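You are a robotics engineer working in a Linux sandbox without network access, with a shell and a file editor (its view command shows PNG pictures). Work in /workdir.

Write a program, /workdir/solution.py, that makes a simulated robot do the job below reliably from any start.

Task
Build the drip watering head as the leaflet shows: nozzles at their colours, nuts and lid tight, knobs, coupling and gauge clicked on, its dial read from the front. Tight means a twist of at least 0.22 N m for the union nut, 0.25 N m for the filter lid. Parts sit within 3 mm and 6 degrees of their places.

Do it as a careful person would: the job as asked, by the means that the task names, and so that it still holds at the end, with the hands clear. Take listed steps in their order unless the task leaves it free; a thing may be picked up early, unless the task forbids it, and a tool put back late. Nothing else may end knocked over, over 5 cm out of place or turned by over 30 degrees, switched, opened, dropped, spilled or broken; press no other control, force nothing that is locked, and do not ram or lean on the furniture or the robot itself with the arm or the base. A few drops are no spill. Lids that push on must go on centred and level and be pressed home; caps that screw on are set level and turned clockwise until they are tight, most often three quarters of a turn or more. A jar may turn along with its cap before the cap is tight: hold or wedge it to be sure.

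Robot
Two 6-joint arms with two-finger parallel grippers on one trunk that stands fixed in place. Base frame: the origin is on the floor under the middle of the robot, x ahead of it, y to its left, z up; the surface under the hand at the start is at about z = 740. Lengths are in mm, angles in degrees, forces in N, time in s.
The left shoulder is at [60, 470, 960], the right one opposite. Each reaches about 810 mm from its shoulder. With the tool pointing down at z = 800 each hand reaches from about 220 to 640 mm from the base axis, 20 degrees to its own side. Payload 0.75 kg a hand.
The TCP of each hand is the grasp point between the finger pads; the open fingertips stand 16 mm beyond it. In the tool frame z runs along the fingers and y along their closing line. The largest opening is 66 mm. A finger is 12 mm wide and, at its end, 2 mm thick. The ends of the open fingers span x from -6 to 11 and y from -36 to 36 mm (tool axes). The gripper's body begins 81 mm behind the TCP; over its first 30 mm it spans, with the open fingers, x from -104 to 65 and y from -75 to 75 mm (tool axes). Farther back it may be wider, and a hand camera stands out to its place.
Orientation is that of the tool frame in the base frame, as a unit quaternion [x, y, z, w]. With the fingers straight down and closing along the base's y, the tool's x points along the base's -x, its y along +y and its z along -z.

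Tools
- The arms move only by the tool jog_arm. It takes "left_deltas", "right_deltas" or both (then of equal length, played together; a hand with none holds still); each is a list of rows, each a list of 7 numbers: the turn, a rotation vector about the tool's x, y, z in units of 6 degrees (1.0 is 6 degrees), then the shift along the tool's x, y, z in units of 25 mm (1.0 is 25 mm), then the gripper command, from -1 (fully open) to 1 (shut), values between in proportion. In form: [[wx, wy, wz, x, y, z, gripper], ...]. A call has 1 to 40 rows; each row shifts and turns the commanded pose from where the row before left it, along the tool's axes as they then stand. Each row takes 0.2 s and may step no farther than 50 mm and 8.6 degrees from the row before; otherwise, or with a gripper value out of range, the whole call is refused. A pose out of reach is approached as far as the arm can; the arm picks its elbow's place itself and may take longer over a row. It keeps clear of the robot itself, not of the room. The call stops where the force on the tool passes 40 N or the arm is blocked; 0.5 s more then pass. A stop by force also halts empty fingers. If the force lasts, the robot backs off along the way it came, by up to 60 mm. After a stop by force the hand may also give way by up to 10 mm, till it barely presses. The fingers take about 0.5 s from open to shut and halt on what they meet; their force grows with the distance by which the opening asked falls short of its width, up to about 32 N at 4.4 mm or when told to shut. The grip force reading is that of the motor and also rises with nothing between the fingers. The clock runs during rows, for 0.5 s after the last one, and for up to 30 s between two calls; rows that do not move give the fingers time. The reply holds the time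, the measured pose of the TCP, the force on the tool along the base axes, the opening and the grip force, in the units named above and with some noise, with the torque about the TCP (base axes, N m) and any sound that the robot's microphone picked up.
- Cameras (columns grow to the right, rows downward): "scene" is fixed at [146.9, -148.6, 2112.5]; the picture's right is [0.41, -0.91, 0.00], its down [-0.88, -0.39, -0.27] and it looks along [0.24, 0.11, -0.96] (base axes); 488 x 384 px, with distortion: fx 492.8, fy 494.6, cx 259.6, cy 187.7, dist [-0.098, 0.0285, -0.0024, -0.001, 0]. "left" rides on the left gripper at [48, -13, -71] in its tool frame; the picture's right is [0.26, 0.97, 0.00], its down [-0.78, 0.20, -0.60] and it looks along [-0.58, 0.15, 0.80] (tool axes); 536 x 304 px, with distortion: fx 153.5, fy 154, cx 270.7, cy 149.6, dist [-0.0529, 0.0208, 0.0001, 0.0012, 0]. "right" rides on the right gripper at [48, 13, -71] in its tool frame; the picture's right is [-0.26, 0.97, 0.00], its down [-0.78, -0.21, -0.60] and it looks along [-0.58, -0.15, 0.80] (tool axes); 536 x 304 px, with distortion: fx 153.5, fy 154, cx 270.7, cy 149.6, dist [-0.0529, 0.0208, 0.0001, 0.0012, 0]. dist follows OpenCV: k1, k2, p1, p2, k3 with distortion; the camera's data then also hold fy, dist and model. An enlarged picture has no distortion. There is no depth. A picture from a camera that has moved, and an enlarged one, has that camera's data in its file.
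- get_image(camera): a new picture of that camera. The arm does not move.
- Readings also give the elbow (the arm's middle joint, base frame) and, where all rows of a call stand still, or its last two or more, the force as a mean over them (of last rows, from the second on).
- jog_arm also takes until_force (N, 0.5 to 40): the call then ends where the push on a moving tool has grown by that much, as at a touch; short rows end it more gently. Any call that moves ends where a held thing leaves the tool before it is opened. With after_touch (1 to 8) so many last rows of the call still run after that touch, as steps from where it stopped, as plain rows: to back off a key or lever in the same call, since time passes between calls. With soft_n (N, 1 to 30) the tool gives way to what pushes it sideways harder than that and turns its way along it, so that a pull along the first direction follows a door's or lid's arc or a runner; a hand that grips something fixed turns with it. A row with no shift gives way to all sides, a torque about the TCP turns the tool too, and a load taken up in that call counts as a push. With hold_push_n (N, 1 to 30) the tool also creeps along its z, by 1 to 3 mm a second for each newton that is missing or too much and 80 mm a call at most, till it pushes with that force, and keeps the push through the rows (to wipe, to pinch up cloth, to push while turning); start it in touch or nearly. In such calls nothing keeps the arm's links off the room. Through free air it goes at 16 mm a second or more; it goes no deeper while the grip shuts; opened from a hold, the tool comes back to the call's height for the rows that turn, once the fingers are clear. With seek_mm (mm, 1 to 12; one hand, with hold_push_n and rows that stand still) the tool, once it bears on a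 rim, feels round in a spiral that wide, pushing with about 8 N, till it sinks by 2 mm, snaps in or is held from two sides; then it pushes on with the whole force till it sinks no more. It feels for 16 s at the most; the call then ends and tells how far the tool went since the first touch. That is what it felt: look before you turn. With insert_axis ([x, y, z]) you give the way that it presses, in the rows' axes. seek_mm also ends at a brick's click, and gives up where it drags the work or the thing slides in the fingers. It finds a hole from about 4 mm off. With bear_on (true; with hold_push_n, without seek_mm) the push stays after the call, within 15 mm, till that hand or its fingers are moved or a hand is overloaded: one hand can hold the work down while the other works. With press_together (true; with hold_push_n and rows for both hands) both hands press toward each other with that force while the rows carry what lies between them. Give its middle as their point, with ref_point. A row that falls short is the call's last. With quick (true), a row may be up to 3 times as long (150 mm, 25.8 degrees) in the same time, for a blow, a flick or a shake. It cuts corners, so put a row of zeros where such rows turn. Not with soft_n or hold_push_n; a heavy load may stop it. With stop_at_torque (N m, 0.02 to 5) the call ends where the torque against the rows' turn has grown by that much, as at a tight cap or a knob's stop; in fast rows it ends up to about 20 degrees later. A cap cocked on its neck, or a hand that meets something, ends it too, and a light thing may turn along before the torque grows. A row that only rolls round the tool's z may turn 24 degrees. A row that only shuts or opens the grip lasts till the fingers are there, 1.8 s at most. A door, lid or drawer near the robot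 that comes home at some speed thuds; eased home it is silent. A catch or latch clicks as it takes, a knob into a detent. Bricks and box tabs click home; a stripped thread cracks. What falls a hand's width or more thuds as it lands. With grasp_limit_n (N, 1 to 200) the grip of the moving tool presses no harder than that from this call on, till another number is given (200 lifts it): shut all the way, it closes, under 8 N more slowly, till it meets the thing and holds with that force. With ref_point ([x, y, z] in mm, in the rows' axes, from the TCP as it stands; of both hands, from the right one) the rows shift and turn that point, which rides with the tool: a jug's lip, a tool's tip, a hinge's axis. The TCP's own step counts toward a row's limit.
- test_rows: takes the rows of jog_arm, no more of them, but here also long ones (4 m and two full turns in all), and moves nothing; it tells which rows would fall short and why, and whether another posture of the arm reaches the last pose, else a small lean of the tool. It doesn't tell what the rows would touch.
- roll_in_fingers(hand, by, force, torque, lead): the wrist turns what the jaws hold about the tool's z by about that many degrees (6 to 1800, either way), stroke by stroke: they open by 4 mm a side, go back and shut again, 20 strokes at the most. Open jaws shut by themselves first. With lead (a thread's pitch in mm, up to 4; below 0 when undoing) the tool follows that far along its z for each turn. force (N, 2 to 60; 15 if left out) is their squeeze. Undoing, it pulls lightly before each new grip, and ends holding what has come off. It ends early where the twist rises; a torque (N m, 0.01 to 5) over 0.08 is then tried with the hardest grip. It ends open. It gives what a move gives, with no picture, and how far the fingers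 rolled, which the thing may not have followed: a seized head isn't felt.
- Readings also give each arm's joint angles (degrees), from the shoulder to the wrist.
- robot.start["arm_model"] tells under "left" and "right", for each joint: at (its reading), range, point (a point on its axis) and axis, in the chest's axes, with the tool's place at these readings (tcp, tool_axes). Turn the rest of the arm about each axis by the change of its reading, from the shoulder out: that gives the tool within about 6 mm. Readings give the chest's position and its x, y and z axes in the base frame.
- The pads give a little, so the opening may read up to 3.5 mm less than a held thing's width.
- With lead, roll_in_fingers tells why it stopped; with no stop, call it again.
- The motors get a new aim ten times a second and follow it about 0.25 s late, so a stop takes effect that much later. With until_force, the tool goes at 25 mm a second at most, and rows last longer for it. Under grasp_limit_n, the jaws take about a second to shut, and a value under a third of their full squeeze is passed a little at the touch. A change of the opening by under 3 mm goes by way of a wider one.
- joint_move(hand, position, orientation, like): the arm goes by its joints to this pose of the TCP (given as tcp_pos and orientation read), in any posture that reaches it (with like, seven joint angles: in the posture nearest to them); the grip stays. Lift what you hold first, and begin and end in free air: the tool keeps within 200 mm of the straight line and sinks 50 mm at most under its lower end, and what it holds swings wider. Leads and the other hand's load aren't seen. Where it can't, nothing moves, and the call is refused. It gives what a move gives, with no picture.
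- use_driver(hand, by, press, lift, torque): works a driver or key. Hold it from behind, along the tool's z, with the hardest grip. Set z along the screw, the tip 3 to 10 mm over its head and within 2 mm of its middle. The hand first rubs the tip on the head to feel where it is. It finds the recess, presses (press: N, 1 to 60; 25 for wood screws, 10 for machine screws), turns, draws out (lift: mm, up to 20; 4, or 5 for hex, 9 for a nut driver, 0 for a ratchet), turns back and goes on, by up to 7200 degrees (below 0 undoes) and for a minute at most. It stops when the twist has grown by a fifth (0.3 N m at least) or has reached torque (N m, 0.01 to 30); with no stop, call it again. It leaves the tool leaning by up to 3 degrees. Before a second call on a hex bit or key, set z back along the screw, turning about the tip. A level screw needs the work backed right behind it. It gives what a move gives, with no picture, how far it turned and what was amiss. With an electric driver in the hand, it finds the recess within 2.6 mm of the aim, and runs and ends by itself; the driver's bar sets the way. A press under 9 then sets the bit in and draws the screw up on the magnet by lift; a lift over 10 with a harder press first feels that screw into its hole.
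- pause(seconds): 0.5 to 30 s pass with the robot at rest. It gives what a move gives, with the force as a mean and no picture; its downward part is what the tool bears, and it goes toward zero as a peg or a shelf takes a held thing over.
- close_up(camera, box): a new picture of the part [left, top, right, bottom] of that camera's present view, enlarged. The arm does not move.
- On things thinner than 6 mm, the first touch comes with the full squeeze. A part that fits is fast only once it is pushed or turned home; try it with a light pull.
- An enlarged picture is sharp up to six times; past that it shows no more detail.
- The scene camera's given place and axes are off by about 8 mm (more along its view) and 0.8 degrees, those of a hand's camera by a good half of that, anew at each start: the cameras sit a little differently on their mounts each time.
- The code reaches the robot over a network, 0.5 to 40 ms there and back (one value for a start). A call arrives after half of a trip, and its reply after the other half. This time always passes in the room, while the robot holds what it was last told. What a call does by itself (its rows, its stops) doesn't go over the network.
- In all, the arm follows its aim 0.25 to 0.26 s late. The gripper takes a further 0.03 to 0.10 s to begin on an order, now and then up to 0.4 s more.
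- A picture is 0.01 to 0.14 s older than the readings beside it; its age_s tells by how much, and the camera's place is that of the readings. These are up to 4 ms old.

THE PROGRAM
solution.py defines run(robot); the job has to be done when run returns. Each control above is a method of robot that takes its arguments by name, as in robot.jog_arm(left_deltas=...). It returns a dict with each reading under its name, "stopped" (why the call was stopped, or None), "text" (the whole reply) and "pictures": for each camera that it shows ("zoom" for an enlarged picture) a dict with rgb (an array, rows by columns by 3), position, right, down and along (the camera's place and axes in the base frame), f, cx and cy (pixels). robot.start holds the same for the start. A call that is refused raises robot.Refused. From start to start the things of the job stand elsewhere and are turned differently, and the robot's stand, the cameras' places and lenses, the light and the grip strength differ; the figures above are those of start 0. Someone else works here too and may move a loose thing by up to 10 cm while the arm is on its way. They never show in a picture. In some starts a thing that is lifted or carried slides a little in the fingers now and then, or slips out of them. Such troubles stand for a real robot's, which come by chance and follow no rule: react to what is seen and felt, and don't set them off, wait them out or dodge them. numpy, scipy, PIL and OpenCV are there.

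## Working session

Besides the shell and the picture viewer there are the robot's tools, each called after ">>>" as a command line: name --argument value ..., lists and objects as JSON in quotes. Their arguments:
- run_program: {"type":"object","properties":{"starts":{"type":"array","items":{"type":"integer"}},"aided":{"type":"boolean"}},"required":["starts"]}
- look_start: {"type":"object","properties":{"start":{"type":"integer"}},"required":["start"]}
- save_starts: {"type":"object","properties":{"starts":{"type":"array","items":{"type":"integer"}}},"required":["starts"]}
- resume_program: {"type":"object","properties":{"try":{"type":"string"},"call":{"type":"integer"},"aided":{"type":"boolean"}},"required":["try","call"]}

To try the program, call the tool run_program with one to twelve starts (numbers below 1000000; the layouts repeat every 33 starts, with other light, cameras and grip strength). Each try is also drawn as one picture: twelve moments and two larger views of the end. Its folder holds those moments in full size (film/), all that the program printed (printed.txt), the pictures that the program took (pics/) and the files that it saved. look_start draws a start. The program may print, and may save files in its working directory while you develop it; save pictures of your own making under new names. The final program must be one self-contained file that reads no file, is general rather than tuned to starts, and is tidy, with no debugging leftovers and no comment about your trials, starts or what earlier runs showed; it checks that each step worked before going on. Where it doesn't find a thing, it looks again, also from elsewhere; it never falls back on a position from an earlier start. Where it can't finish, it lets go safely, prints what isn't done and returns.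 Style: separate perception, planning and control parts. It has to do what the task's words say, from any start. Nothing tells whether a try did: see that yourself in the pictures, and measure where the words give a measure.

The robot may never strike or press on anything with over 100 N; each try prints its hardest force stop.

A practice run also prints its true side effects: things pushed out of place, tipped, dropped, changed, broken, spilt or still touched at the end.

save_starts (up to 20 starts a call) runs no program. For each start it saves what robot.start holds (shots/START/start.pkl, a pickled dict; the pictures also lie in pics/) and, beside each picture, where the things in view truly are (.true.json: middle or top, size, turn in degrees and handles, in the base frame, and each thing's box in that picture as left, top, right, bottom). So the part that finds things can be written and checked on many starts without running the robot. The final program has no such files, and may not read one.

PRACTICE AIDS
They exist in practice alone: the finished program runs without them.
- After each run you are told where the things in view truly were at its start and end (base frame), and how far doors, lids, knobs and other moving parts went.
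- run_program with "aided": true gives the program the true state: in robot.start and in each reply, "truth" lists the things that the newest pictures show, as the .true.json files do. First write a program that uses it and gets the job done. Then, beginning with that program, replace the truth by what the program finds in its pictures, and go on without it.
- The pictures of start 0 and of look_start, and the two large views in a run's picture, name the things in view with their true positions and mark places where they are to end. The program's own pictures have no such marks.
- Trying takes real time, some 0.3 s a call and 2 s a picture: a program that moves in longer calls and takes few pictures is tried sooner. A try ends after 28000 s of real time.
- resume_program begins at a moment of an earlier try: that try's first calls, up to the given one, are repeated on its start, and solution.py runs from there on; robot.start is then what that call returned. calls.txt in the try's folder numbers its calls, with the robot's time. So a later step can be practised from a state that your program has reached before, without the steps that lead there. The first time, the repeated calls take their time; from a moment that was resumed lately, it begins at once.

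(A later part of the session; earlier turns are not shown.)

>>> run_program --starts '[302,309,310,311,319,320,321,322,325,326,327,328]'

```text
start 302: the program ran to its end; ended at 1499 s after 1010 calls; force stops 0; side effects: none; picture: runs/043_start302/film.png
truly, at the start (base frame, mm): manifold plate middle [563.0, 39.0, 779.0], turned -89.0 degrees; rubber seal middle [440.0, 400.0, 757.0], turned -90.0 degrees; red nozzle middle [505.0, 330.0, 771.0], turned -90.0 degrees; rubber seal middle [440.0, 330.0, 757.0], turned -90.0 degrees; blue nozzle middle [505.0, 260.0, 771.0], turned -90.0 degrees; rubber seal middle [440.0, 260.0, 757.0], turned -90.0 degrees; yellow nozzle middle [505.0, 400.0, 771.0], turned -90.0 degrees; filter screen middle [308.0, -200.0, 764.0], turned -153.0 degrees; filter gasket middle [455.0, -260.0, 757.0], turned -90.0 degrees; union nut middle [575.0, 405.0, 756.0], turned -90.0 degrees; valve knob middle [643.0, 400.0, 758.0], turned -90.0 degrees; union nut middle [575.0, 330.0, 756.0], turned -90.0 degrees; valve knob middle [643.0, 330.0, 758.0], turned -90.0 degrees; union nut middle [575.0, 255.0, 756.0], turned -90.0 degrees; valve knob middle [643.0, 260.0, 758.0], turned -90.0 degrees; filter lid middle [545.0, -170.0, 763.0], turned -90.0 degrees
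truly, at the end (base frame, mm): manifold plate middle [312.0, 36.0, 779.0], turned -91.0 degrees; red nozzle middle [255.0, 114.0, 814.0], turned -132.0 degrees; blue nozzle middle [254.0, 37.0, 814.0], turned -124.0 degrees; rubber seal middle [254.0, 115.0, 788.0], turned -130.0 degrees; yellow nozzle middle [253.0, -41.0, 814.0], turned -154.0 degrees; filter screen middle [377.0, 36.0, 806.0], turned -169.0 degrees; filter gasket middle [378.0, 36.0, 804.0], turned -92.0 degrees; union nut middle [253.0, -41.0, 796.0], turned 167.0 degrees; valve knob middle [313.0, -42.0, 798.0], turned -150.0 degrees; union nut middle [254.0, 37.0, 796.0], turned -150.0 degrees; valve knob middle [314.0, 36.0, 798.0], turned -119.0 degrees; union nut middle [255.0, 115.0, 796.0], turned -136.0 degrees; valve knob middle [315.0, 114.0, 798.0], turned -122.0 degrees; hose coupling middle [379.0, 113.0, 812.0], turned -46.0 degrees; pressure gauge middle [377.0, -43.0, 802.0], turned -90.0 degrees; parts board middle [535.0, 330.0, 749.0], turned -90.0 degrees

start 309: the program ran to its end; ended at 1373 s after 963 calls; force stops 0; side effects: none; picture: runs/043_start309/film.png
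truly, at the start (base frame, mm): manifold plate middle [395.0, -32.0, 779.0], turned 179.0 degrees; rubber seal middle [440.0, 350.0, 757.0], turned -90.0 degrees; red nozzle middle [505.0, 280.0, 771.0], turned -90.0 degrees; rubber seal middle [440.0, 280.0, 757.0], turned -90.0 degrees; blue nozzle middle [505.0, 210.0, 771.0], turned -90.0 degrees; rubber seal middle [440.0, 210.0, 757.0], turned -90.0 degrees; yellow nozzle middle [505.0, 350.0, 771.0], turned -90.0 degrees; filter screen middle [469.0, -405.0, 772.0], turned 15.0 degrees; filter gasket middle [455.0, -310.0, 757.0], turned -90.0 degrees; union nut middle [575.0, 355.0, 756.0], turned -90.0 degrees; valve knob middle [643.0, 350.0, 758.0], turned -90.0 degrees; union nut middle [584.0, 292.0, 756.0], turned 121.0 degrees; valve knob middle [643.0, 280.0, 758.0], turned -90.0 degrees; union nut middle [567.0, 225.0, 756.0], turned -118.0 degrees; valve knob middle [643.0, 210.0, 758.0], turned -90.0 degrees; filter lid middle [545.0, -220.0, 763.0], turned -90.0 degrees
truly, at the end (base frame, mm): manifold plate middle [350.0, 16.0, 779.0], turned 178.0 degrees; red nozzle middle [429.0, 72.0, 814.0], turned -108.0 degrees; blue nozzle middle [352.0, 74.0, 814.0], turned -109.0 degrees; rubber seal middle [429.0, 71.0, 788.0], turned -111.0 degrees; yellow nozzle middle [274.0, 76.0, 814.0], turned -140.0 degrees; filter screen middle [348.0, -50.0, 806.0], turned 69.0 degrees; filter gasket middle [348.0, -51.0, 804.0], turned -47.0 degrees; union nut middle [274.0, 76.0, 796.0], turned -150.0 degrees; valve knob middle [272.0, 16.0, 798.0], turned -151.0 degrees; union nut middle [352.0, 74.0, 796.0], turned 75.0 degrees; valve knob middle [350.0, 14.0, 798.0], turned -137.0 degrees; union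 nut middle [430.0, 71.0, 796.0], turned -148.0 degrees; valve knob middle [428.0, 11.0, 798.0], turned -106.0 degrees; filter lid middle [348.0, -50.0, 821.0], turned -66.0 degrees; hose coupling middle [426.0, -53.0, 813.0], turned -59.0 degrees; pressure gauge middle [270.0, -48.0, 802.0], turned 179.0 degrees
Trouble: the fingers closed to 0 mm on the filter gasket

start 310: the program ran to its end; ended at 2230 s after 1493 calls; force stops 0; side effects: none; picture: runs/043_start310/film.png
truly, at the start (base frame, mm): manifold plate middle [545.0, 100.0, 779.0], turned -86.0 degrees; rubber seal middle [440.0, 450.0, 757.0], turned -90.0 degrees; red nozzle middle [505.0, 380.0, 771.0], turned -90.0 degrees; rubber seal middle [440.0, 380.0, 757.0], turned -90.0 degrees; blue nozzle middle [505.0, 310.0, 771.0], turned -90.0 degrees; rubber seal middle [440.0, 310.0, 757.0], turned -90.0 degrees; yellow nozzle middle [505.0, 450.0, 771.0], turned -90.0 degrees; filter screen middle [652.0, -59.0, 772.0], turned -93.0 degrees; filter gasket middle [446.0, -212.0, 757.0], turned -90.0 degrees; union nut middle [575.0, 455.0, 756.0], turned -90.0 degrees; valve knob middle [643.0, 450.0, 758.0], turned -90.0 degrees; union nut middle [575.0, 380.0, 756.0], turned -90.0 degrees; valve knob middle [659.0, 393.0, 758.0], turned -12.0 degrees; union nut middle [575.0, 305.0, 756.0], turned -90.0 degrees; valve knob middle [662.0, 297.0, 758.0], turned -75.0 degrees; filter lid middle [536.0, -121.0, 763.0], turned -90.0 degrees
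truly, at the end (base frame, mm): manifold plate middle [311.0, 80.0, 779.0], turned -86.0 degrees; red nozzle middle [247.0, 154.0, 814.0], turned -132.0 degrees; blue nozzle middle [253.0, 76.0, 814.0], turned -151.0 degrees; rubber seal middle [247.0, 153.0, 788.0], turned -120.0 degrees; yellow nozzle middle [258.0, -2.0, 814.0], turned -163.0 degrees; filter gasket middle [376.0, 84.0, 804.0], turned -25.0 degrees; union nut middle [258.0, -2.0, 796.0], turned -166.0 degrees; valve knob middle [318.0, 3.0, 798.0], turned -146.0 degrees; union nut middle [253.0, 76.0, 796.0], turned -170.0 degrees; valve knob middle [313.0, 80.0, 798.0], turned -53.0 degrees; union nut middle [247.0, 154.0, 797.0], turned 18.0 degrees; valve knob middle [307.0, 158.0, 798.0], turned -86.0 degrees; filter lid middle [376.0, 85.0, 821.0], turned -76.0 degrees; hose coupling middle [371.0, 163.0, 813.0], turned -28.0 degrees; pressure gauge middle [382.0, 7.0, 802.0], turned -85.0 degrees; parts board middle [535.0, 380.0, 749.0], turned -90.0 degrees
Trouble: the union nut is not fast
Trouble: the union nut is not fast
Trouble: the union nut is not fast

start 311: the program ran to its end; ended at 1344 s after 961 calls; force stops 0; side effects: none; picture: runs/043_start311/film.png
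truly, at the start (base frame, mm): manifold plate middle [485.0, 40.0, 779.0], turned -165.0 degrees; rubber seal middle [442.0, 392.0, 757.0], turned -91.0 degrees; red nozzle middle [506.0, 321.0, 771.0], turned -91.0 degrees; rubber seal middle [441.0, 322.0, 757.0], turned -91.0 degrees; blue nozzle middle [505.0, 251.0, 771.0], turned -91.0 degrees; rubber seal middle [440.0, 252.0, 757.0], turned -91.0 degrees; yellow nozzle middle [507.0, 391.0, 771.0], turned -91.0 degrees; filter screen middle [445.0, -147.0, 772.0], turned -13.0 degrees; filter gasket middle [417.0, -277.0, 757.0], turned -96.0 degrees; union nut middle [577.0, 395.0, 756.0], turned -91.0 degrees; valve knob middle [645.0, 389.0, 758.0], turned -91.0 degrees; union nut middle [576.0, 320.0, 756.0], turned -91.0 degrees; valve knob middle [632.0, 333.0, 758.0], turned -109.0 degrees; union nut middle [575.0, 245.0, 756.0], turned -91.0 degrees; valve knob middle [643.0, 249.0, 758.0], turned -91.0 degrees; filter lid middle [523.0, -209.0, 763.0], turned 178.0 degrees
truly, at the end (base frame, mm): manifold plate middle [361.0, 13.0, 779.0], turned -165.0 degrees; red nozzle middle [421.0, 89.0, 814.0], turned -122.0 degrees; blue nozzle middle [346.0, 70.0, 814.0], turned -120.0 degrees; rubber seal middle [421.0, 89.0, 788.0], turned -109.0 degrees; yellow nozzle middle [270.0, 50.0, 814.0], turned -141.0 degrees; filter screen middle [378.0, -50.0, 806.0], turned -13.0 degrees; filter gasket middle [378.0, -51.0, 804.0], turned -85.0 degrees; union nut middle [271.0, 50.0, 796.0], turned -152.0 degrees; valve knob middle [286.0, -8.0, 798.0], turned -150.0 degrees; union nut middle [346.0, 69.0, 796.0], turned -149.0 degrees; valve knob middle [361.0, 12.0, 798.0], turned -154.0 degrees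; union nut middle [421.0, 89.0, 796.0], turned -119.0 degrees; valve knob middle [437.0, 31.0, 798.0], turned -120.0 degrees; filter lid middle [378.0, -50.0, 821.0], turned 129.0 degrees; hose coupling middle [453.0, -31.0, 813.0], turned -61.0 degrees; pressure gauge middle [302.0, -70.0, 802.0], turned -165.0 degrees
Trouble: the fingers closed to 0 mm on the filter gasket

start 319: the program ran to its end; ended at 1453 s after 999 calls; force stops 0; side effects: none; picture: runs/043_start319/film.png
truly, at the start (base frame, mm): manifold plate middle [492.0, -47.0, 779.0], turned -168.0 degrees; rubber seal middle [440.0, 300.0, 757.0], turned -90.0 degrees; red nozzle middle [505.0, 230.0, 771.0], turned -90.0 degrees; rubber seal middle [440.0, 230.0, 757.0], turned -90.0 degrees; blue nozzle middle [505.0, 160.0, 771.0], turned -90.0 degrees; rubber seal middle [440.0, 160.0, 757.0], turned -90.0 degrees; yellow nozzle middle [505.0, 300.0, 771.0], turned -90.0 degrees; filter screen middle [327.0, -211.0, 764.0], turned -12.0 degrees; filter gasket middle [446.0, -349.0, 757.0], turned -89.0 degrees; union nut middle [575.0, 305.0, 756.0], turned -90.0 degrees; valve knob middle [643.0, 300.0, 758.0], turned -90.0 degrees; union nut middle [561.0, 239.0, 756.0], turned 44.0 degrees; valve knob middle [643.0, 230.0, 758.0], turned -90.0 degrees; union nut middle [575.0, 155.0, 756.0], turned -90.0 degrees; valve knob middle [643.0, 160.0, 758.0], turned -90.0 degrees; filter lid middle [534.0, -257.0, 763.0], turned -89.0 degrees
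truly, at the end (base frame, mm): manifold plate middle [341.0, -50.0, 779.0], turned -165.0 degrees; rubber seal middle [251.0, -15.0, 788.0], turned -129.0 degrees; red nozzle middle [401.0, 26.0, 814.0], turned -110.0 degrees; rubber seal middle [326.0, 5.0, 788.0], turned -128.0 degrees; blue nozzle middle [326.0, 7.0, 814.0], turned -121.0 degrees; rubber seal middle [402.0, 26.0, 788.0], turned -93.0 degrees; yellow nozzle middle [251.0, -14.0, 814.0], turned -138.0 degrees; filter gasket middle [359.0, -113.0, 804.0], turned -60.0 degrees; union nut middle [251.0, -14.0, 796.0], turned -165.0 degrees; valve knob middle [266.0, -72.0, 798.0], turned -150.0 degrees; union nut middle [326.0, 6.0, 796.0], turned -14.0 degrees; valve knob middle [342.0, -52.0, 798.0], turned -135.0 degrees; union nut middle [402.0, 26.0, 796.0], turned -121.0 degrees; valve knob middle [417.0, -32.0, 798.0], turned -120.0 degrees; filter lid middle [358.0, -114.0, 821.0], turned -79.0 degrees; hose coupling middle [434.0, -94.0, 813.0], turned -57.0 degrees

start 320: the program ran to its end; ended at 1635 s after 1126 calls; force stops 0; side effects: none; picture: runs/043_start320/film.png
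truly, at the start (base frame, mm): manifold plate middle [525.0, 38.0, 779.0], turned -86.0 degrees; rubber seal middle [430.0, 392.0, 757.0], turned -88.0 degrees; red nozzle middle [498.0, 324.0, 771.0], turned -88.0 degrees; rubber seal middle [433.0, 322.0, 757.0], turned -88.0 degrees; blue nozzle middle [500.0, 254.0, 771.0], turned -88.0 degrees; rubber seal middle [435.0, 252.0, 757.0], turned -88.0 degrees; yellow nozzle middle [495.0, 394.0, 771.0], turned -88.0 degrees; filter screen middle [350.0, 122.0, 764.0], turned -8.0 degrees; filter gasket middle [455.0, -260.0, 757.0], turned -90.0 degrees; union nut middle [565.0, 402.0, 756.0], turned -88.0 degrees; valve knob middle [633.0, 399.0, 758.0], turned -88.0 degrees; union nut middle [583.0, 328.0, 756.0], turned 67.0 degrees; valve knob middle [635.0, 329.0, 758.0], turned -88.0 degrees; union nut middle [570.0, 252.0, 756.0], turned -88.0 degrees; valve knob middle [638.0, 259.0, 758.0], turned -88.0 degrees; filter lid middle [545.0, -170.0, 763.0], turned -90.0 degrees
truly, at the end (base frame, mm): manifold plate middle [319.0, 30.0, 779.0], turned -84.0 degrees; rubber seal middle [269.0, -54.0, 788.0], turned 174.0 degrees; red nozzle middle [254.0, 101.0, 814.0], turned -146.0 degrees; rubber seal middle [262.0, 23.0, 788.0], turned -142.0 degrees; blue nozzle middle [261.0, 24.0, 814.0], turned -131.0 degrees; rubber seal middle [254.0, 101.0, 788.0], turned -131.0 degrees; yellow nozzle middle [269.0, -54.0, 814.0], turned -145.0 degrees; filter screen middle [385.0, 36.0, 806.0], turned -18.0 degrees; union nut middle [270.0, -54.0, 796.0], turned -158.0 degrees; valve knob middle [329.0, -48.0, 798.0], turned -157.0 degrees; union nut middle [262.0, 24.0, 796.0], turned -3.0 degrees; valve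 knob middle [321.0, 30.0, 798.0], turned -127.0 degrees; union nut middle [254.0, 101.0, 796.0], turned -140.0 degrees; valve knob middle [313.0, 107.0, 798.0], turned -127.0 degrees; filter lid middle [385.0, 36.0, 821.0], turned -74.0 degrees; hose coupling middle [377.0, 114.0, 812.0], turned -67.0 degrees

start 321: the program ran to its end; ended at 1594 s after 1091 calls; force stops 0; side effects: none; picture: runs/043_start321/film.png
truly, at the start (base frame, mm): manifold plate middle [534.0, 49.0, 779.0], turned -87.0 degrees; rubber seal middle [440.0, 400.0, 757.0], turned -90.0 degrees; red nozzle middle [505.0, 330.0, 771.0], turned -90.0 degrees; rubber seal middle [440.0, 330.0, 757.0], turned -90.0 degrees; blue nozzle middle [505.0, 260.0, 771.0], turned -90.0 degrees; rubber seal middle [440.0, 260.0, 757.0], turned -90.0 degrees; yellow nozzle middle [505.0, 400.0, 771.0], turned -90.0 degrees; filter screen middle [336.0, 70.0, 764.0], turned -154.0 degrees; filter gasket middle [455.0, -260.0, 757.0], turned -90.0 degrees; union nut middle [575.0, 405.0, 756.0], turned -90.0 degrees; valve knob middle [643.0, 400.0, 758.0], turned -90.0 degrees; union nut middle [559.0, 347.0, 756.0], turned 180.0 degrees; valve knob middle [643.0, 330.0, 758.0], turned -90.0 degrees; union nut middle [562.0, 281.0, 756.0], turned -44.0 degrees; valve knob middle [625.0, 262.0, 758.0], turned -126.0 degrees; filter lid middle [545.0, -170.0, 763.0], turned -90.0 degrees
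truly, at the end (base frame, mm): manifold plate middle [316.0, 32.0, 779.0], turned -84.0 degrees; red nozzle middle [250.0, 104.0, 814.0], turned -145.0 degrees; rubber seal middle [258.0, 27.0, 788.0], turned -139.0 degrees; blue nozzle middle [259.0, 26.0, 814.0], turned -131.0 degrees; rubber seal middle [250.0, 103.0, 788.0], turned -142.0 degrees; yellow nozzle middle [267.0, -51.0, 814.0], turned -147.0 degrees; filter screen middle [382.0, 40.0, 806.0], turned -148.0 degrees; filter gasket middle [382.0, 40.0, 804.0], turned -100.0 degrees; union nut middle [267.0, -51.0, 796.0], turned -172.0 degrees; valve knob middle [327.0, -45.0, 798.0], turned -158.0 degrees; union nut middle [259.0, 26.0, 796.0], turned 112.0 degrees; valve knob middle [318.0, 33.0, 798.0], turned -114.0 degrees; union nut middle [250.0, 104.0, 796.0], turned -98.0 degrees; valve knob middle [310.0, 110.0, 798.0], turned -165.0 degrees; filter lid middle [382.0, 40.0, 821.0], turned -75.0 degrees; hose coupling middle [373.0, 117.0, 813.0], turned 159.0 degrees

start 322: the program ran to its end; ended at 1516 s after 1025 calls; force stops 0; side effects: none; picture: runs/043_start322/film.png
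truly, at the start (base frame, mm): manifold plate middle [363.0, 45.0, 779.0], turned 98.0 degrees; rubber seal middle [440.0, 400.0, 757.0], turned -90.0 degrees; red nozzle middle [522.0, 347.0, 771.0], turned -162.0 degrees; rubber seal middle [440.0, 330.0, 757.0], turned -90.0 degrees; blue nozzle middle [521.0, 278.0, 771.0], turned 134.0 degrees; rubber seal middle [440.0, 260.0, 757.0], turned -90.0 degrees; yellow nozzle middle [505.0, 400.0, 771.0], turned -90.0 degrees; filter screen middle [643.0, -281.0, 772.0], turned 87.0 degrees; filter gasket middle [455.0, -260.0, 757.0], turned -90.0 degrees; union nut middle [591.0, 391.0, 756.0], turned 80.0 degrees; valve knob middle [643.0, 400.0, 758.0], turned -90.0 degrees; union nut middle [575.0, 330.0, 756.0], turned -90.0 degrees; valve knob middle [657.0, 332.0, 758.0], turned -40.0 degrees; union nut middle [575.0, 255.0, 756.0], turned -90.0 degrees; valve knob middle [643.0, 260.0, 758.0], turned -90.0 degrees; filter lid middle [545.0, -170.0, 763.0], turned -90.0 degrees
truly, at the end (base frame, mm): manifold plate middle [321.0, 36.0, 779.0], turned 98.0 degrees; rubber seal middle [368.0, 122.0, 788.0], turned -121.0 degrees; red nozzle middle [389.0, -34.0, 814.0], turned 159.0 degrees; rubber seal middle [379.0, 45.0, 788.0], turned -117.0 degrees; blue nozzle middle [379.0, 45.0, 814.0], turned 93.0 degrees; rubber seal middle [390.0, -34.0, 788.0], turned -117.0 degrees; yellow nozzle middle [368.0, 122.0, 814.0], turned -131.0 degrees; filter gasket middle [256.0, 27.0, 804.0], turned -57.0 degrees; union nut middle [368.0, 121.0, 796.0], turned 29.0 degrees; valve knob middle [309.0, 113.0, 798.0], turned -132.0 degrees; union nut middle [378.0, 44.0, 796.0], turned -140.0 degrees; valve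 knob middle [319.0, 36.0, 798.0], turned -46.0 degrees; union nut middle [389.0, -33.0, 796.0], turned -165.0 degrees; valve knob middle [329.0, -41.0, 798.0], turned -142.0 degrees; filter lid middle [256.0, 28.0, 821.0], turned -44.0 degrees; hose coupling middle [266.0, -50.0, 812.0], turned 103.0 degrees
Trouble: the fingers closed to 0 mm on the filter gasket

start 325: the program ran to its end; ended at 1506 s after 1014 calls; force stops 0; side effects: none; picture: runs/043_start325/film.png
truly, at the start (base frame, mm): manifold plate middle [536.0, 96.0, 779.0], turned -97.0 degrees; rubber seal middle [440.0, 450.0, 757.0], turned -90.0 degrees; red nozzle middle [520.0, 361.0, 771.0], turned 113.0 degrees; rubber seal middle [440.0, 380.0, 757.0], turned -90.0 degrees; blue nozzle middle [505.0, 310.0, 771.0], turned -90.0 degrees; rubber seal middle [440.0, 310.0, 757.0], turned -90.0 degrees; yellow nozzle middle [505.0, 450.0, 771.0], turned -90.0 degrees; filter screen middle [379.0, -7.0, 764.0], turned -122.0 degrees; filter gasket middle [455.0, -210.0, 757.0], turned -90.0 degrees; union nut middle [570.0, 438.0, 756.0], turned 60.0 degrees; valve knob middle [631.0, 441.0, 758.0], turned -173.0 degrees; union nut middle [571.0, 367.0, 756.0], turned 147.0 degrees; valve knob middle [643.0, 380.0, 758.0], turned -90.0 degrees; union nut middle [575.0, 305.0, 756.0], turned -90.0 degrees; valve knob middle [643.0, 310.0, 758.0], turned -90.0 degrees; filter lid middle [545.0, -120.0, 763.0], turned -90.0 degrees
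truly, at the end (base frame, mm): manifold plate middle [321.0, 95.0, 779.0], turned -98.0 degrees; rubber seal middle [253.0, 25.0, 788.0], turned -155.0 degrees; red nozzle middle [273.0, 181.0, 814.0], turned 70.0 degrees; rubber seal middle [264.0, 103.0, 788.0], turned -129.0 degrees; blue nozzle middle [263.0, 103.0, 814.0], turned -144.0 degrees; rubber seal middle [274.0, 180.0, 788.0], turned -118.0 degrees; yellow nozzle middle [253.0, 25.0, 814.0], turned -161.0 degrees; filter gasket middle [386.0, 86.0, 804.0], turned -24.0 degrees; union nut middle [253.0, 26.0, 796.0], turned -23.0 degrees; valve knob middle [312.0, 18.0, 798.0], turned 119.0 degrees; union nut middle [263.0, 103.0, 796.0], turned 78.0 degrees; valve knob middle [322.0, 95.0, 798.0], turned -143.0 degrees; union nut middle [273.0, 180.0, 796.0], turned -142.0 degrees; valve knob middle [333.0, 172.0, 798.0], turned -128.0 degrees; filter lid middle [386.0, 87.0, 821.0], turned -81.0 degrees; hose coupling middle [396.0, 164.0, 813.0], turned -39.0 degrees

start 326: the program ran to its end; ended at 1512 s after 1022 calls; force stops 0; side effects: none; picture: runs/043_start326/film.png
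truly, at the start (base frame, mm): manifold plate middle [400.0, -3.0, 779.0], turned -83.0 degrees; rubber seal middle [490.0, 350.0, 757.0], turned -90.0 degrees; red nozzle middle [555.0, 280.0, 771.0], turned -90.0 degrees; rubber seal middle [490.0, 280.0, 757.0], turned -90.0 degrees; blue nozzle middle [555.0, 210.0, 771.0], turned -90.0 degrees; rubber seal middle [490.0, 210.0, 757.0], turned -90.0 degrees; yellow nozzle middle [555.0, 350.0, 771.0], turned -90.0 degrees; filter screen middle [586.0, 37.0, 764.0], turned 50.0 degrees; filter gasket middle [505.0, -310.0, 757.0], turned -90.0 degrees; union nut middle [625.0, 355.0, 756.0], turned -90.0 degrees; valve knob middle [686.0, 369.0, 758.0], turned 11.0 degrees; union nut middle [625.0, 280.0, 756.0], turned -90.0 degrees; valve knob middle [704.0, 270.0, 758.0], turned 34.0 degrees; union nut middle [624.0, 222.0, 756.0], turned 78.0 degrees; valve knob middle [693.0, 210.0, 758.0], turned -90.0 degrees; filter lid middle [595.0, -220.0, 763.0], turned -90.0 degrees
truly, at the end (base frame, mm): manifold plate middle [331.0, 18.0, 779.0], turned -85.0 degrees; rubber seal middle [280.0, -64.0, 788.0], turned -137.0 degrees; red nozzle middle [266.0, 91.0, 814.0], turned -137.0 degrees; rubber seal middle [273.0, 13.0, 788.0], turned -140.0 degrees; blue nozzle middle [273.0, 14.0, 814.0], turned -133.0 degrees; rubber seal middle [266.0, 90.0, 788.0], turned -130.0 degrees; yellow nozzle middle [279.0, -64.0, 814.0], turned -150.0 degrees; filter gasket middle [396.0, 23.0, 804.0], turned -75.0 degrees; union nut middle [280.0, -65.0, 796.0], turned 143.0 degrees; valve knob middle [339.0, -59.0, 798.0], turned -28.0 degrees; union nut middle [273.0, 13.0, 796.0], turned -152.0 degrees; valve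 knob middle [333.0, 18.0, 798.0], turned 85.0 degrees; union nut middle [266.0, 91.0, 796.0], turned 38.0 degrees; valve knob middle [326.0, 96.0, 798.0], turned 5.0 degrees; filter lid middle [396.0, 24.0, 821.0], turned -147.0 degrees; hose coupling middle [390.0, 102.0, 812.0], turned 83.0 degrees
Trouble: the fingers closed to 0 mm on the filter gasket

start 327: the program ran to its end; ended at 1588 s after 1079 calls; force stops 0; side effects: none; picture: runs/043_start327/film.png
truly, at the start (base frame, mm): manifold plate middle [556.0, 52.0, 779.0], turned -88.0 degrees; rubber seal middle [440.0, 400.0, 757.0], turned -90.0 degrees; red nozzle middle [505.0, 330.0, 771.0], turned -90.0 degrees; rubber seal middle [440.0, 330.0, 757.0], turned -90.0 degrees; blue nozzle middle [505.0, 260.0, 771.0], turned -90.0 degrees; rubber seal middle [440.0, 260.0, 757.0], turned -90.0 degrees; yellow nozzle middle [505.0, 400.0, 771.0], turned -90.0 degrees; filter screen middle [370.0, 40.0, 764.0], turned -36.0 degrees; filter gasket middle [455.0, -260.0, 757.0], turned -90.0 degrees; union nut middle [575.0, 405.0, 756.0], turned -90.0 degrees; valve knob middle [643.0, 400.0, 758.0], turned -90.0 degrees; union nut middle [575.0, 330.0, 756.0], turned -90.0 degrees; valve knob middle [643.0, 330.0, 758.0], turned -90.0 degrees; union nut middle [567.0, 276.0, 756.0], turned 94.0 degrees; valve knob middle [650.0, 278.0, 758.0], turned 26.0 degrees; filter lid middle [540.0, -152.0, 763.0], turned -13.0 degrees
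truly, at the end (base frame, mm): manifold plate middle [312.0, 48.0, 779.0], turned -89.0 degrees; rubber seal middle [256.0, -32.0, 788.0], turned -146.0 degrees; rubber seal middle [254.0, 47.0, 788.0], turned -135.0 degrees; blue nozzle middle [253.0, 47.0, 814.0], turned -121.0 degrees; rubber seal middle [251.0, 125.0, 788.0], turned -125.0 degrees; yellow nozzle middle [255.0, -30.0, 814.0], turned -155.0 degrees; filter screen middle [377.0, 50.0, 806.0], turned -36.0 degrees; filter gasket middle [377.0, 50.0, 804.0], turned -81.0 degrees; union nut middle [256.0, -31.0, 796.0], turned 178.0 degrees; valve knob middle [316.0, -29.0, 798.0], turned -149.0 degrees; union nut middle [254.0, 47.0, 796.0], turned -150.0 degrees; valve knob middle [314.0, 48.0, 798.0], turned -119.0 degrees; union nut middle [252.0, 125.0, 796.0], turned 40.0 degrees; valve knob middle [312.0, 126.0, 798.0], turned -33.0 degrees; filter lid middle [378.0, 50.0, 821.0], turned 13.0 degrees; hose coupling middle [376.0, 128.0, 813.0], turned -40.0 degrees

start 328: the program ran to its end; ended at 1456 s after 991 calls; force stops 0; side effects: none; picture: runs/043_start328/film.png
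truly, at the start (base frame, mm): manifold plate middle [449.0, 47.0, 779.0], turned -95.0 degrees; rubber seal middle [440.0, 400.0, 757.0], turned -90.0 degrees; red nozzle middle [505.0, 330.0, 771.0], turned -90.0 degrees; rubber seal middle [440.0, 330.0, 757.0], turned -90.0 degrees; blue nozzle middle [505.0, 260.0, 771.0], turned -90.0 degrees; rubber seal middle [440.0, 260.0, 757.0], turned -90.0 degrees; yellow nozzle middle [505.0, 400.0, 771.0], turned -90.0 degrees; filter screen middle [423.0, -349.0, 772.0], turned 13.0 degrees; filter gasket middle [455.0, -260.0, 757.0], turned -90.0 degrees; union nut middle [589.0, 411.0, 756.0], turned 148.0 degrees; valve knob middle [643.0, 400.0, 758.0], turned -90.0 degrees; union nut middle [575.0, 330.0, 756.0], turned -90.0 degrees; valve knob middle [643.0, 330.0, 758.0], turned -90.0 degrees; union nut middle [568.0, 238.0, 756.0], turned -139.0 degrees; valve knob middle [661.0, 246.0, 758.0], turned 169.0 degrees; filter lid middle [545.0, -170.0, 763.0], turned -90.0 degrees
truly, at the end (base frame, mm): manifold plate middle [320.0, 38.0, 779.0], turned -95.0 degrees; rubber seal middle [255.0, -35.0, 788.0], turned -139.0 degrees; red nozzle middle [270.0, 121.0, 814.0], turned -147.0 degrees; rubber seal middle [262.0, 43.0, 788.0], turned -140.0 degrees; blue nozzle middle [262.0, 43.0, 814.0], turned -130.0 degrees; rubber seal middle [270.0, 120.0, 788.0], turned -138.0 degrees; yellow nozzle middle [255.0, -35.0, 814.0], turned -144.0 degrees; filter gasket middle [385.0, 30.0, 804.0], turned -36.0 degrees; union nut middle [255.0, -35.0, 796.0], turned 69.0 degrees; valve knob middle [315.0, -40.0, 798.0], turned -156.0 degrees; union nut middle [262.0, 43.0, 796.0], turned -156.0 degrees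; valve knob middle [322.0, 37.0, 798.0], turned -126.0 degrees; union nut middle [269.0, 121.0, 796.0], turned 172.0 degrees; valve knob middle [329.0, 115.0, 798.0], turned 118.0 degrees; filter lid middle [386.0, 31.0, 821.0], turned -85.0 degrees; hose coupling middle [393.0, 109.0, 813.0], turned -33.0 degrees
```

```bash
cd /workdir; for s in 302 309 310 311 319 320 321 322 325 326 327 328; do echo "=== $s"; grep 'PRINT\|turned\|PRESS\|pressed\|lower False\|BUG' runs/043_start$s/log.txt | cut -c1-150; done; ls runs/043_start310 | grep -v '^v[0-9]'
```

```text
=== 302
 495.6  turned 1142 True
 589.9  PRESS None
 609.5  pressed True 84.2(1.6,0.1)F0/5 84.0(1.5,0.1)F0/4 82.9(2.6,0.1)F0/11 82.9(2.5,-0.0)F0/2 82.5(3.6,1.3)F0/11 81.7(2.8,0.6)F3/14 78.0(2.4,-0.0)F6/
 789.3  PRESS None
 811.2  pressed True 73.5(0.2,0.1)F0/4 70.7(0.4,-1.2)F0/6 68.5(-1.0,-0.5)F0/15
1203.2  turned 1093 True
1350.2  turned 1105 True
1488.6  turned 1109 True
=== 309
 248.9 PRINT Trouble: the fingers closed to 0 mm on the filter gasket
 457.6  turned 1090 True
 548.7   lower False 60.9(1.1,-0.6) 59.3(0.7,1.1) 58.9(0.8,1.2) 58.9(0.7,1.2) 59.0(0.7,1.3) 59.0(0.8,1.5)
1079.4  turned 1099 True
1217.5  turned 1111 True
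1367.6  turned 1100 True
=== 310
 515.7  turned 1102 True
1055.0   lower False 59.9(2.3,-0.4) 59.1(3.3,-0.1) 57.0(2.9,-0.1) 56.2(1.7,-0.4) 55.1(0.8,0.3)F3/7 55.0(0.8,0.3)F3/10
1205.3  turned 0 False
1333.7  turned 0 False
1333.7 PRINT Trouble: the union nut is not fast
1441.3  turned 0 False
1520.2  turned 0 False
1520.2 PRINT Trouble: the union nut is not fast
1626.0  turned 0 False
1706.9  turned 0 False
1706.9 PRINT Trouble: the union nut is not fast
1818.9  turned 0 False
1897.6  turned 926 True
2061.0  turned 1108 True
2219.5  turned 1098 True
=== 311
 247.9 PRINT Trouble: the fingers closed to 0 mm on the filter gasket
 346.4   lower False 78.5(-0.1,1.0) 78.8(0.8,0.2) 78.3(0.2,0.2)F3/16
 465.5  turned 1144 True
 956.5   lower False 93.8(1.3,-0.5) 84.8(1.5,-0.8) 76.7(1.2,-0.5) 68.1(1.1,-0.6) 62.1(1.7,-0.3) 61.3(2.1,-0.5) 59.4(-0.0,-0.8)F3/6 59.2(0.6,-0.8)F3/1
1068.5  turned 1099 True
1194.2  turned 1093 True
1337.9  turned 1108 True
=== 319
 316.9  PRESS [0.82 0.57 0.  ]
 335.5  pressed False 62.1(3.8,3.8)F0/4 61.9(2.2,3.0)F0/4 60.5(2.6,3.3)F0/4 59.0(-3.6,-1.1)F0/11 63.5(-4.7,-1.9)F0/7 69.4(-4.6,-2.0)F0/7 70.2(1.1,2.2)
 335.5  PRESS [0.87 0.5  0.  ]
 356.1  pressed False 63.1(3.0,1.5)F0/3 62.7(2.0,1.8)F0/4 62.6(2.0,1.9)F0/3 59.5(3.2,2.2)F0/4 59.0(-3.7,-2.4)F0/14 61.6(-3.5,-2.7)F0/8 70.5(-4.8,-3.6)
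 507.9  turned 1090 True
 646.9  PRESS None
 671.0  pressed True 73.8(-0.0,-0.2)F0/3 69.8(0.5,0.3)F0/13 69.5(-0.9,-0.5)F0/12
 908.6   lower False 57.5(0.3,-1.2) 57.0(0.5,-0.8) 58.3(0.4,-0.7)F3/9 56.7(-0.0,-0.2)F3/1 56.6(0.3,-0.2)F3/3
 951.0   lower False 56.8(-0.7,-0.8) 55.9(0.3,-1.0) 55.4(0.9,-0.3) 54.9(0.5,-0.4)F3/11
1151.3  turned 1122 True
1284.9  turned 1108 True
1443.0  turned 1104 True
=== 320
 329.4   lower False 73.7(1.8,0.2) 66.9(2.6,0.8) 60.4(2.3,0.7) 53.1(2.8,1.4) 49.7(1.9,1.0) 47.9(1.3,0.4) 47.8(1.0,0.3) 47.0(0.6,0.2)F3/12
 445.4   lower False 79.0(-0.9,3.3) 79.1(1.3,3.0) 78.1(-1.4,2.8)F3/16 77.8(-0.6,2.2)F3/13
 459.7   lower False 83.1(1.1,0.7) 77.8(1.1,1.1) 78.1(2.4,0.8) 77.5(0.2,0.7)F3/22
 471.0   lower False 78.4(0.2,0.3) 78.6(0.3,2.1) 77.7(0.0,2.1)F3/9 77.6(-0.0,2.0)F3/10
 482.9   lower False 80.4(-0.5,0.9) 77.6(-0.2,0.7) 77.4(0.4,0.9) 77.5(-0.2,0.8)F3/13
 590.1  turned 1086 True
 686.5  PRESS None
 710.9  pressed True 84.7(0.9,-0.9)F0/4 83.6(1.1,0.2)F0/8 83.5(0.9,0.2)F0/5 83.5(0.9,0.1)F0/4 80.5(2.0,0.2)F0/10 80.1(2.4,-0.0)F3/14 80.0(2.7,-0.0)F6/
1182.8   lower False 91.5(-1.3,0.8) 81.8(-1.9,0.3) 73.2(-0.2,0.8) 64.3(-1.4,0.7) 59.9(-0.6,0.6) 59.2(-1.0,0.7) 58.5(-1.6,0.5)F3/3
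1313.2  turned 1113 True
1461.1  turned 1102 True
1624.2  turned 1098 True
=== 321
 391.0  PRESS [ 1.   -0.02  0.  ]
 416.1  pressed False 62.0(4.4,-0.6)F0/8 62.7(-4.4,-0.5)F0/20 65.9(-5.1,-0.8)F0/18 70.4(-6.0,-0.5)F0/8 69.1(-0.7,0.2)F0/16
 557.2  turned 1091 True
 753.4  PRESS None
 771.9  pressed True 72.3(-0.4,-0.1)F0/4 71.6(0.3,0.7)F0/6 69.2(-0.0,0.7)F0/5 68.0(-0.1,0.6)F0/16
1073.1   lower False 56.4(-0.3,0.5) 55.7(0.2,0.2) 55.4(0.4,0.3)F3/3
1282.1  turned 1101 True
1432.1  turned 1099 True
1584.0  turned 1098 True
=== 322
 256.6 PRINT Trouble: the fingers closed to 0 mm on the filter gasket
 474.9  turned 1096 True
 650.6   lower False 60.7(0.4,-1.2) 57.9(-0.1,-1.7) 57.8(0.1,-1.7) 57.9(0.5,-1.4)F3/10 57.4(0.5,-1.3)F6/12
1019.3   lower False 56.6(-1.9,0.2) 56.2(-0.9,-0.1) 55.9(-0.2,-0.1)F3/10
1205.6  turned 1119 True
1360.7  turned 1106 True
1510.1  turned 1111 True
=== 325
 534.5  turned 1091 True
1206.7  turned 1093 True
1354.2  turned 1102 True
1500.3  turned 1107 True
=== 326
 238.9 PRINT Trouble: the fingers closed to 0 mm on the filter gasket
 302.2  PRESS [-0.97  0.25  0.  ]
 329.2  pressed False 64.8(-4.0,2.3)F0/3 62.1(-3.8,2.1)F0/4 61.8(-3.7,1.7)F0/8 60.5(4.6,0.1)F0/14 67.8(5.9,-0.0)F0/13 73.4(6.3,-0.2)F0/19 72.1(-0.7,2.
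 365.4   lower False 80.8(2.2,-0.3) 80.9(2.4,-0.2) 78.6(2.5,0.0) 78.6(1.7,-0.2) 77.9(-0.2,-0.4)F3/4
 494.6  turned 1167 True
 586.0  PRESS None
 611.7  pressed True 84.1(-0.3,-0.4)F0/4 83.5(1.3,0.3)F0/4 83.2(1.5,-0.1)F0/6 83.0(1.4,-0.7)F0/7 82.5(2.3,-0.0)F0/12 82.4(2.4,0.0)F3/12 81.3(2.0,-0.0)
 990.4   lower False 56.2(0.8,0.3) 56.1(1.3,0.5) 54.2(0.8,0.0)F3/8 54.1(0.8,0.0)F3/6
1183.8  turned 1098 True
1334.0  turned 1097 True
1501.8  turned 1156 True
=== 327
 536.4  turned 1094 True
 634.7  PRESS None
 659.1  pressed True 84.2(1.6,0.2)F0/4 82.7(1.3,0.4)F0/7 82.6(1.5,-0.1)F0/6 81.0(2.4,1.4)F0/9 80.7(2.7,1.7)F3/11 79.0(2.2,1.4)F6/12 79.0(2.2,1.3)F9/13
1241.5  turned 1089 True
1414.0  turned 1097 True
1579.5  turned 1120 True
=== 328
 404.3  turned 1099 True
 494.0  PRESS None
 519.2  pressed True 85.2(1.1,-0.8)F0/6 85.4(1.1,0.3)F0/7 84.6(1.2,2.1)F0/9 84.6(0.9,1.8)F0/7 83.7(2.1,3.0)F0/11 82.2(1.4,2.7)F3/17 82.1(1.6,2.8)F6/13
 617.0  PRESS None
 636.9  pressed True 70.6(0.4,-0.0)F0/2 70.6(0.4,-0.0)F0/1 70.7(1.0,1.0)F0/4 67.5(0.3,0.4)F0/5 67.5(0.7,1.0)F0/10
1139.0  turned 1123 True
1296.1  turned 1108 True
1445.9  turned 1101 True
calls.txt
film
film.png
log.txt
pics
printed.txt
solution.py
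state1062.pkl
state1178.pkl
state1291.pkl
state1403.pkl
state185.pkl
state229.pkl
state313.pkl
state386.pkl
state423.pkl
state458.pkl
state494.pkl
state534.pkl
state571.pkl
state606.pkl
state646.pkl
state681.pkl
state69.pkl
state719.pkl
state763.pkl
state945.pkl
views.pkl
```

View /workdir/runs/043_start310/film.png

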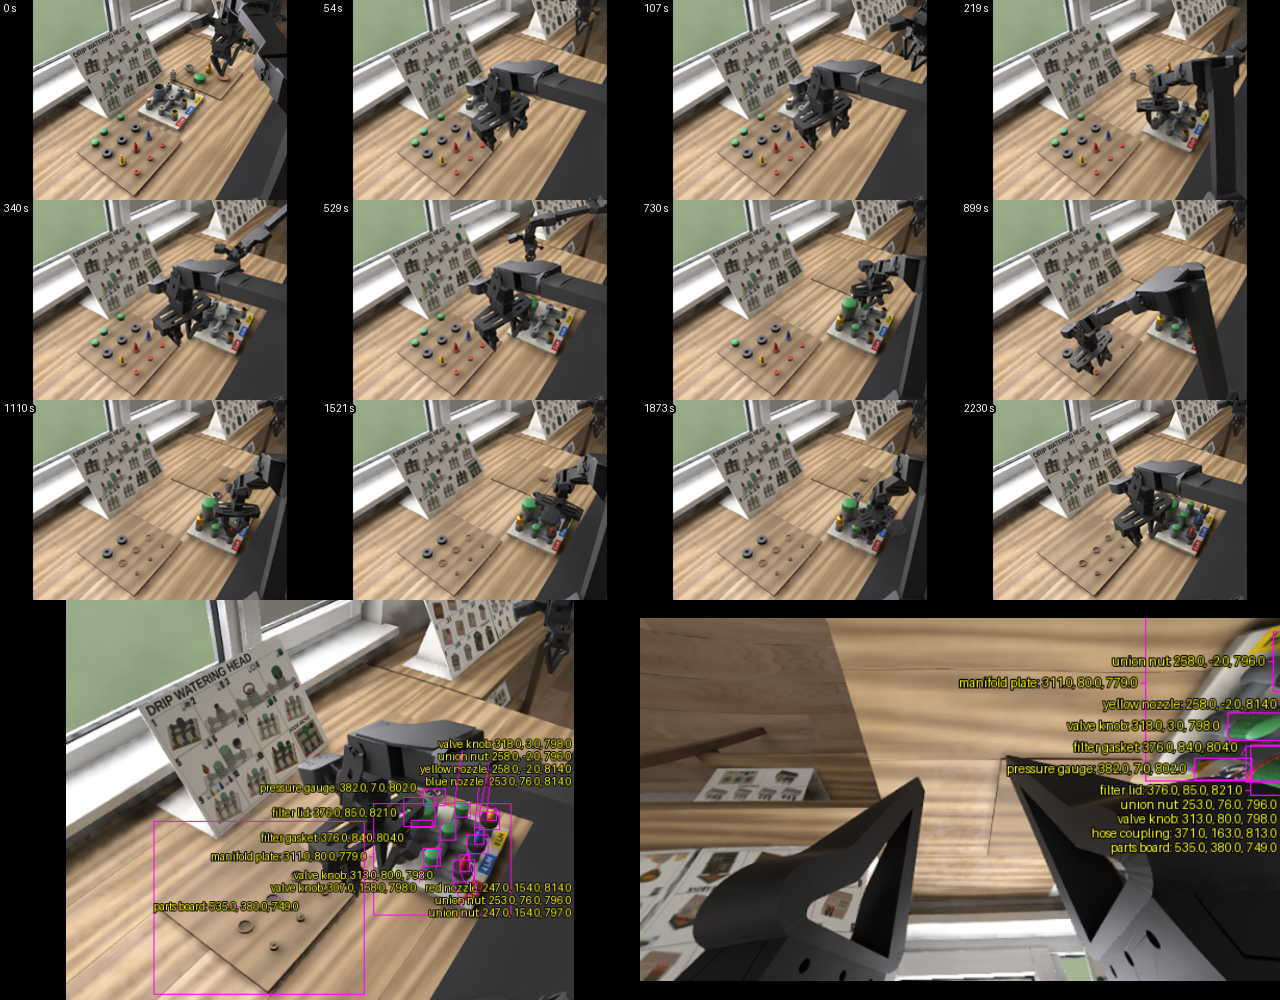

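```bash
cd /workdir; sed -n '/===== union nut -78/,/===== union nut 0/p' runs/043_start310/log.txt | cut -c1-190 | awk 'NR<=110'
```

```text
1073.9 ===== union nut -78.0 call 763 real 1307
1073.9  approach union nut [575. 308. 756.] left pitch 0 cost 0.0 to [249. 152. 798.]
1078.9   part union nut 0.97 at [573.5 306.6 750.4] tilt 0 d [-1.4 -1.   2.7] v187
1080.9   part union nut 0.98 at [573.1 306.8 750.1] tilt 0 d [-0.3  0.1 -0.3] v188
1086.7   sunk [-1.9  0.3  0.4  0.2  0.3  0. ]
1088.1   closed 34.0 32.9
1091.3   held 0.97 152 change [ 0.   0.   0.4 -0.3 -0.  -0. ] gap 34.0 v189
1091.3  insert -78.0
1096.7   travel off left [ 3.8 -8.2  0.6  0.1 -0.9  0. ] [-0.5  0.2 -0.1  0.2  0.5 -1.3]
1096.7   held 0.96 153 change [-0.   0.   0.1 -0.  -0.1  0. ] gap 34.0 v190
1096.7   plate 0.90 228 d [-0.7  0.  -0.  -0.1  0.   0. ] fresh v191
1098.9   held 0.92 153 change [-0.1 -0.   0.1  0.1 -0.1  0. ] gap 34.0 v192
1098.9   plate 0.92 261 d [0.1 0.1 0.3 0.2 0.1 0.1]  v193
1114.2   lower True 91.4(-0.2,0.2) 83.1(0.2,0.5) 75.1(0.2,-0.3) 66.7(0.6,-0.1) 60.8(0.5,0.0) 58.0(0.9,-0.1) 55.8(0.4,0.2) 55.6(0.4,0.1) 54.5(-0.1,-0.2)F3/2 54.4(0.1,0.1)F3/4
1118.5   plate 0.88 250 d [-0.5  0.2  0.5 -0.1  0.3 -0.1]  v194
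1118.5   SEATED True True 0.96 76 [-0.6  0.3  0.2  0.6 -0. ]  v195
1118.5  screw
1124.6   plate 0.90 340 d [ 0.7 -1.1  0.7 -0.6 -0.2  0.1] fresh v196
1126.5   plate 0.88 298 d [-0.  -0.6  0.5 -0.4 -0.3  0. ]  v197
1131.2   settle [ 0.5  0.6 -2.1  0.1 -0.1  0.3]
1135.8   sunk [ 0.2 -0.4 -0.3 -0.  -0.   0.2]
1137.3   closed 33.8 33.1
1143.8    roll 298 → 149.7 lag 2.13 Tz 0.06 gap 33.8
1149.9   closed 34.0 33.1
1150.6    roll 2 → -148.6 lag 2.32 Tz 0.14 gap 34.0
1151.4    roll 2 → -146.7 lag 2.44 Tz 0.09 gap 34.0
1152.1    roll 2 → -144.8 lag 2.54 Tz 0.12 gap 34.0
1152.8    roll 2 → -141.8 lag 1.52 Tz -0.02 gap 34.0
1153.6    roll 2 → -140.5 lag 2.21 Tz 0.13 gap 34.0
1154.3    roll 2 → -138.6 lag 2.31 Tz 0.14 gap 34.0
1155.0    roll 2 → -136.4 lag 2.11 Tz 0.11 gap 34.0
1155.8    roll 2 → -134.5 lag 2.22 Tz 0.10 gap 34.0
1156.5    roll 2 → -132.6 lag 2.32 Tz 0.13 gap 34.0
1157.2    roll 2 → -130.7 lag 2.40 Tz 0.08 gap 33.8
1157.9    roll 2 → -128.7 lag 2.42 Tz 0.10 gap 33.8
1158.7    roll 2 → -126.8 lag 2.49 Tz 0.10 gap 33.8
1159.5    roll 2 → -124.1 lag 1.83 Tz 0.06 gap 33.8
1160.2    roll 2 → -122.2 lag 1.92 Tz 0.12 gap 33.8
1161.0    roll 2 → -120.5 lag 2.23 Tz 0.07 gap 33.8
1161.7    roll 2 → -118.6 lag 2.31 Tz 0.09 gap 33.8
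1166.7    roll 269 → 149.5 lag 1.86 Tz -0.05 gap 47.8
1168.1   closed 33.8 33.7
1179.8    roll 300 → 149.5 lag 2.13 Tz 0.03 gap 47.8
1181.2   closed 33.8 32.1
1193.2    roll 300 → 149.1 lag 1.92 Tz -0.01 gap 47.8
1194.6   closed 33.6 32.9
1205.3  turned 0 False
1205.3   plate 0.92 281 d [-0.1  0.1 -0.  -0.2 -0.1  0. ]  v198
1205.3   SEATED True True 0.78 77 [ 0.3 -1.3  0.9 -0.2 -0.3]  v199
1205.3  screw
1207.1   plate 0.87 364 d [-0.2 -0.  -0.4  0.1  0.  -0.1] fresh v200
1208.9   plate 0.89 285 d [ 0.1  0.1  0.1 -0.1 -0.1  0. ]  v201
1213.8   settle [-1.4 -0.2 -2.9 -0.2  0.2 -0.3]
1217.2   sunk [ 0.2 -0.   0.4  0.2  0.2 -0. ]
1218.7   closed 33.8 32.6
1226.1    roll 297 → 149.6 lag 1.77 Tz 0.05 gap 33.8
1234.1   closed 34.0 32.6
1234.8    roll 2 → -146.0 lag 1.79 Tz 0.04 gap 34.0
1235.6    roll 2 → -143.9 lag 1.71 Tz 0.14 gap 34.0
1236.3    roll 2 → -141.7 lag 1.49 Tz 0.10 gap 34.0
1237.0    roll 2 → -139.9 lag 1.67 Tz 0.05 gap 34.0
1237.8    roll 2 → -137.8 lag 1.61 Tz 0.10 gap 34.0
1238.5    roll 2 → -136.1 lag 1.90 Tz 0.10 gap 34.0
1239.2    roll 2 → -133.8 lag 1.60 Tz 0.00 gap 34.0
1239.9    roll 2 → -132.1 lag 1.88 Tz 0.12 gap 34.0
1240.7    roll 2 → -130.0 lag 1.81 Tz 0.10 gap 34.0
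1241.4    roll 2 → -127.9 lag 1.71 Tz 0.07 gap 34.0
1242.1    roll 2 → -125.8 lag 1.62 Tz 0.06 gap 34.0
1242.9    roll 2 → -124.0 lag 1.80 Tz 0.15 gap 34.0
1243.6    roll 2 → -122.0 lag 1.81 Tz 0.10 gap 34.0
1244.3    roll 2 → -119.7 lag 1.53 Tz 0.13 gap 34.0
1245.0    roll 2 → -118.0 lag 1.83 Tz -0.01 gap 34.0
1245.8    roll 2 → -116.0 lag 1.80 Tz 0.09 gap 34.0
1250.0   closed 33.6 33.1
1258.7    roll 300 → 149.4 lag 2.16 Tz 0.10 gap 33.6
1266.3   closed 33.8 32.9
1267.0    roll 2 → -146.5 lag 1.95 Tz 0.12 gap 33.8
1267.7    roll 2 → -144.3 lag 1.75 Tz 0.03 gap 33.8
1268.5    roll 2 → -142.7 lag 2.12 Tz 0.13 gap 33.8
1269.2    roll 2 → -140.8 lag 2.21 Tz 0.13 gap 33.8
1269.9    roll 2 → -138.7 lag 2.13 Tz 0.13 gap 33.8
1270.7    roll 2 → -136.7 lag 2.15 Tz 0.14 gap 33.8
1271.4    roll 2 → -134.8 lag 2.28 Tz 0.13 gap 33.8
1272.1    roll 2 → -132.6 lag 2.03 Tz 0.09 gap 33.8
1272.8    roll 2 → -130.5 lag 1.93 Tz 0.06 gap 33.8
1273.6    roll 2 → -128.6 lag 2.02 Tz 0.11 gap 33.8
1274.3    roll 2 → -126.5 lag 1.93 Tz 0.07 gap 33.8
1275.0    roll 2 → -124.5 lag 1.94 Tz 0.07 gap 33.8
1275.8    roll 2 → -122.5 lag 1.94 Tz 0.06 gap 33.8
1276.5    roll 2 → -120.5 lag 1.95 Tz 0.09 gap 33.8
1277.2    roll 2 → -118.4 lag 1.85 Tz 0.08 gap 33.8
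1278.0    roll 2 → -116.8 lag 2.23 Tz 0.07 gap 33.8
1282.9    roll 267 → 149.6 lag 1.93 Tz -0.04 gap 47.8
1283.9   closed 33.8 33.1
1295.9    roll 300 → 150.0 lag 1.53 Tz 0.02 gap 47.8
1296.8   closed 33.8 32.8
1308.8    roll 299 → 149.2 lag 2.11 Tz 0.06 gap 47.8
1309.8   closed 33.8 32.7
1321.6    roll 300 → 149.5 lag 1.95 Tz 0.06 gap 47.6
1323.0   closed 33.6 32.8
1333.7  turned 0 False
1333.7   plate 0.91 291 d [-0.2  0.2 -0.1 -0.  -0.  -0. ]  v202
1333.7   SEATED True True 0.90 78 [ 0.6 -1.7  1.4 -1.3  0.3]  v203
1333.7 PRINT Trouble: the union nut is not fast
1333.7 RECOVER call 937 
1333.7    left [246. 154. 850.] 47.6 v204
1346.0 find_plate 0.83 362 [312.  79. 740.] v205
1346.0 ===== union nut -78.0 call 945 real 1808
1352.2   plate 0.89 320 d [-0.5  1.5  0.  -0.2  0.   0. ]  v206
1352.2   SEATED True True 0.85 79 [-0.2  0.6  3.9  1.1 -0.2]  v207
```

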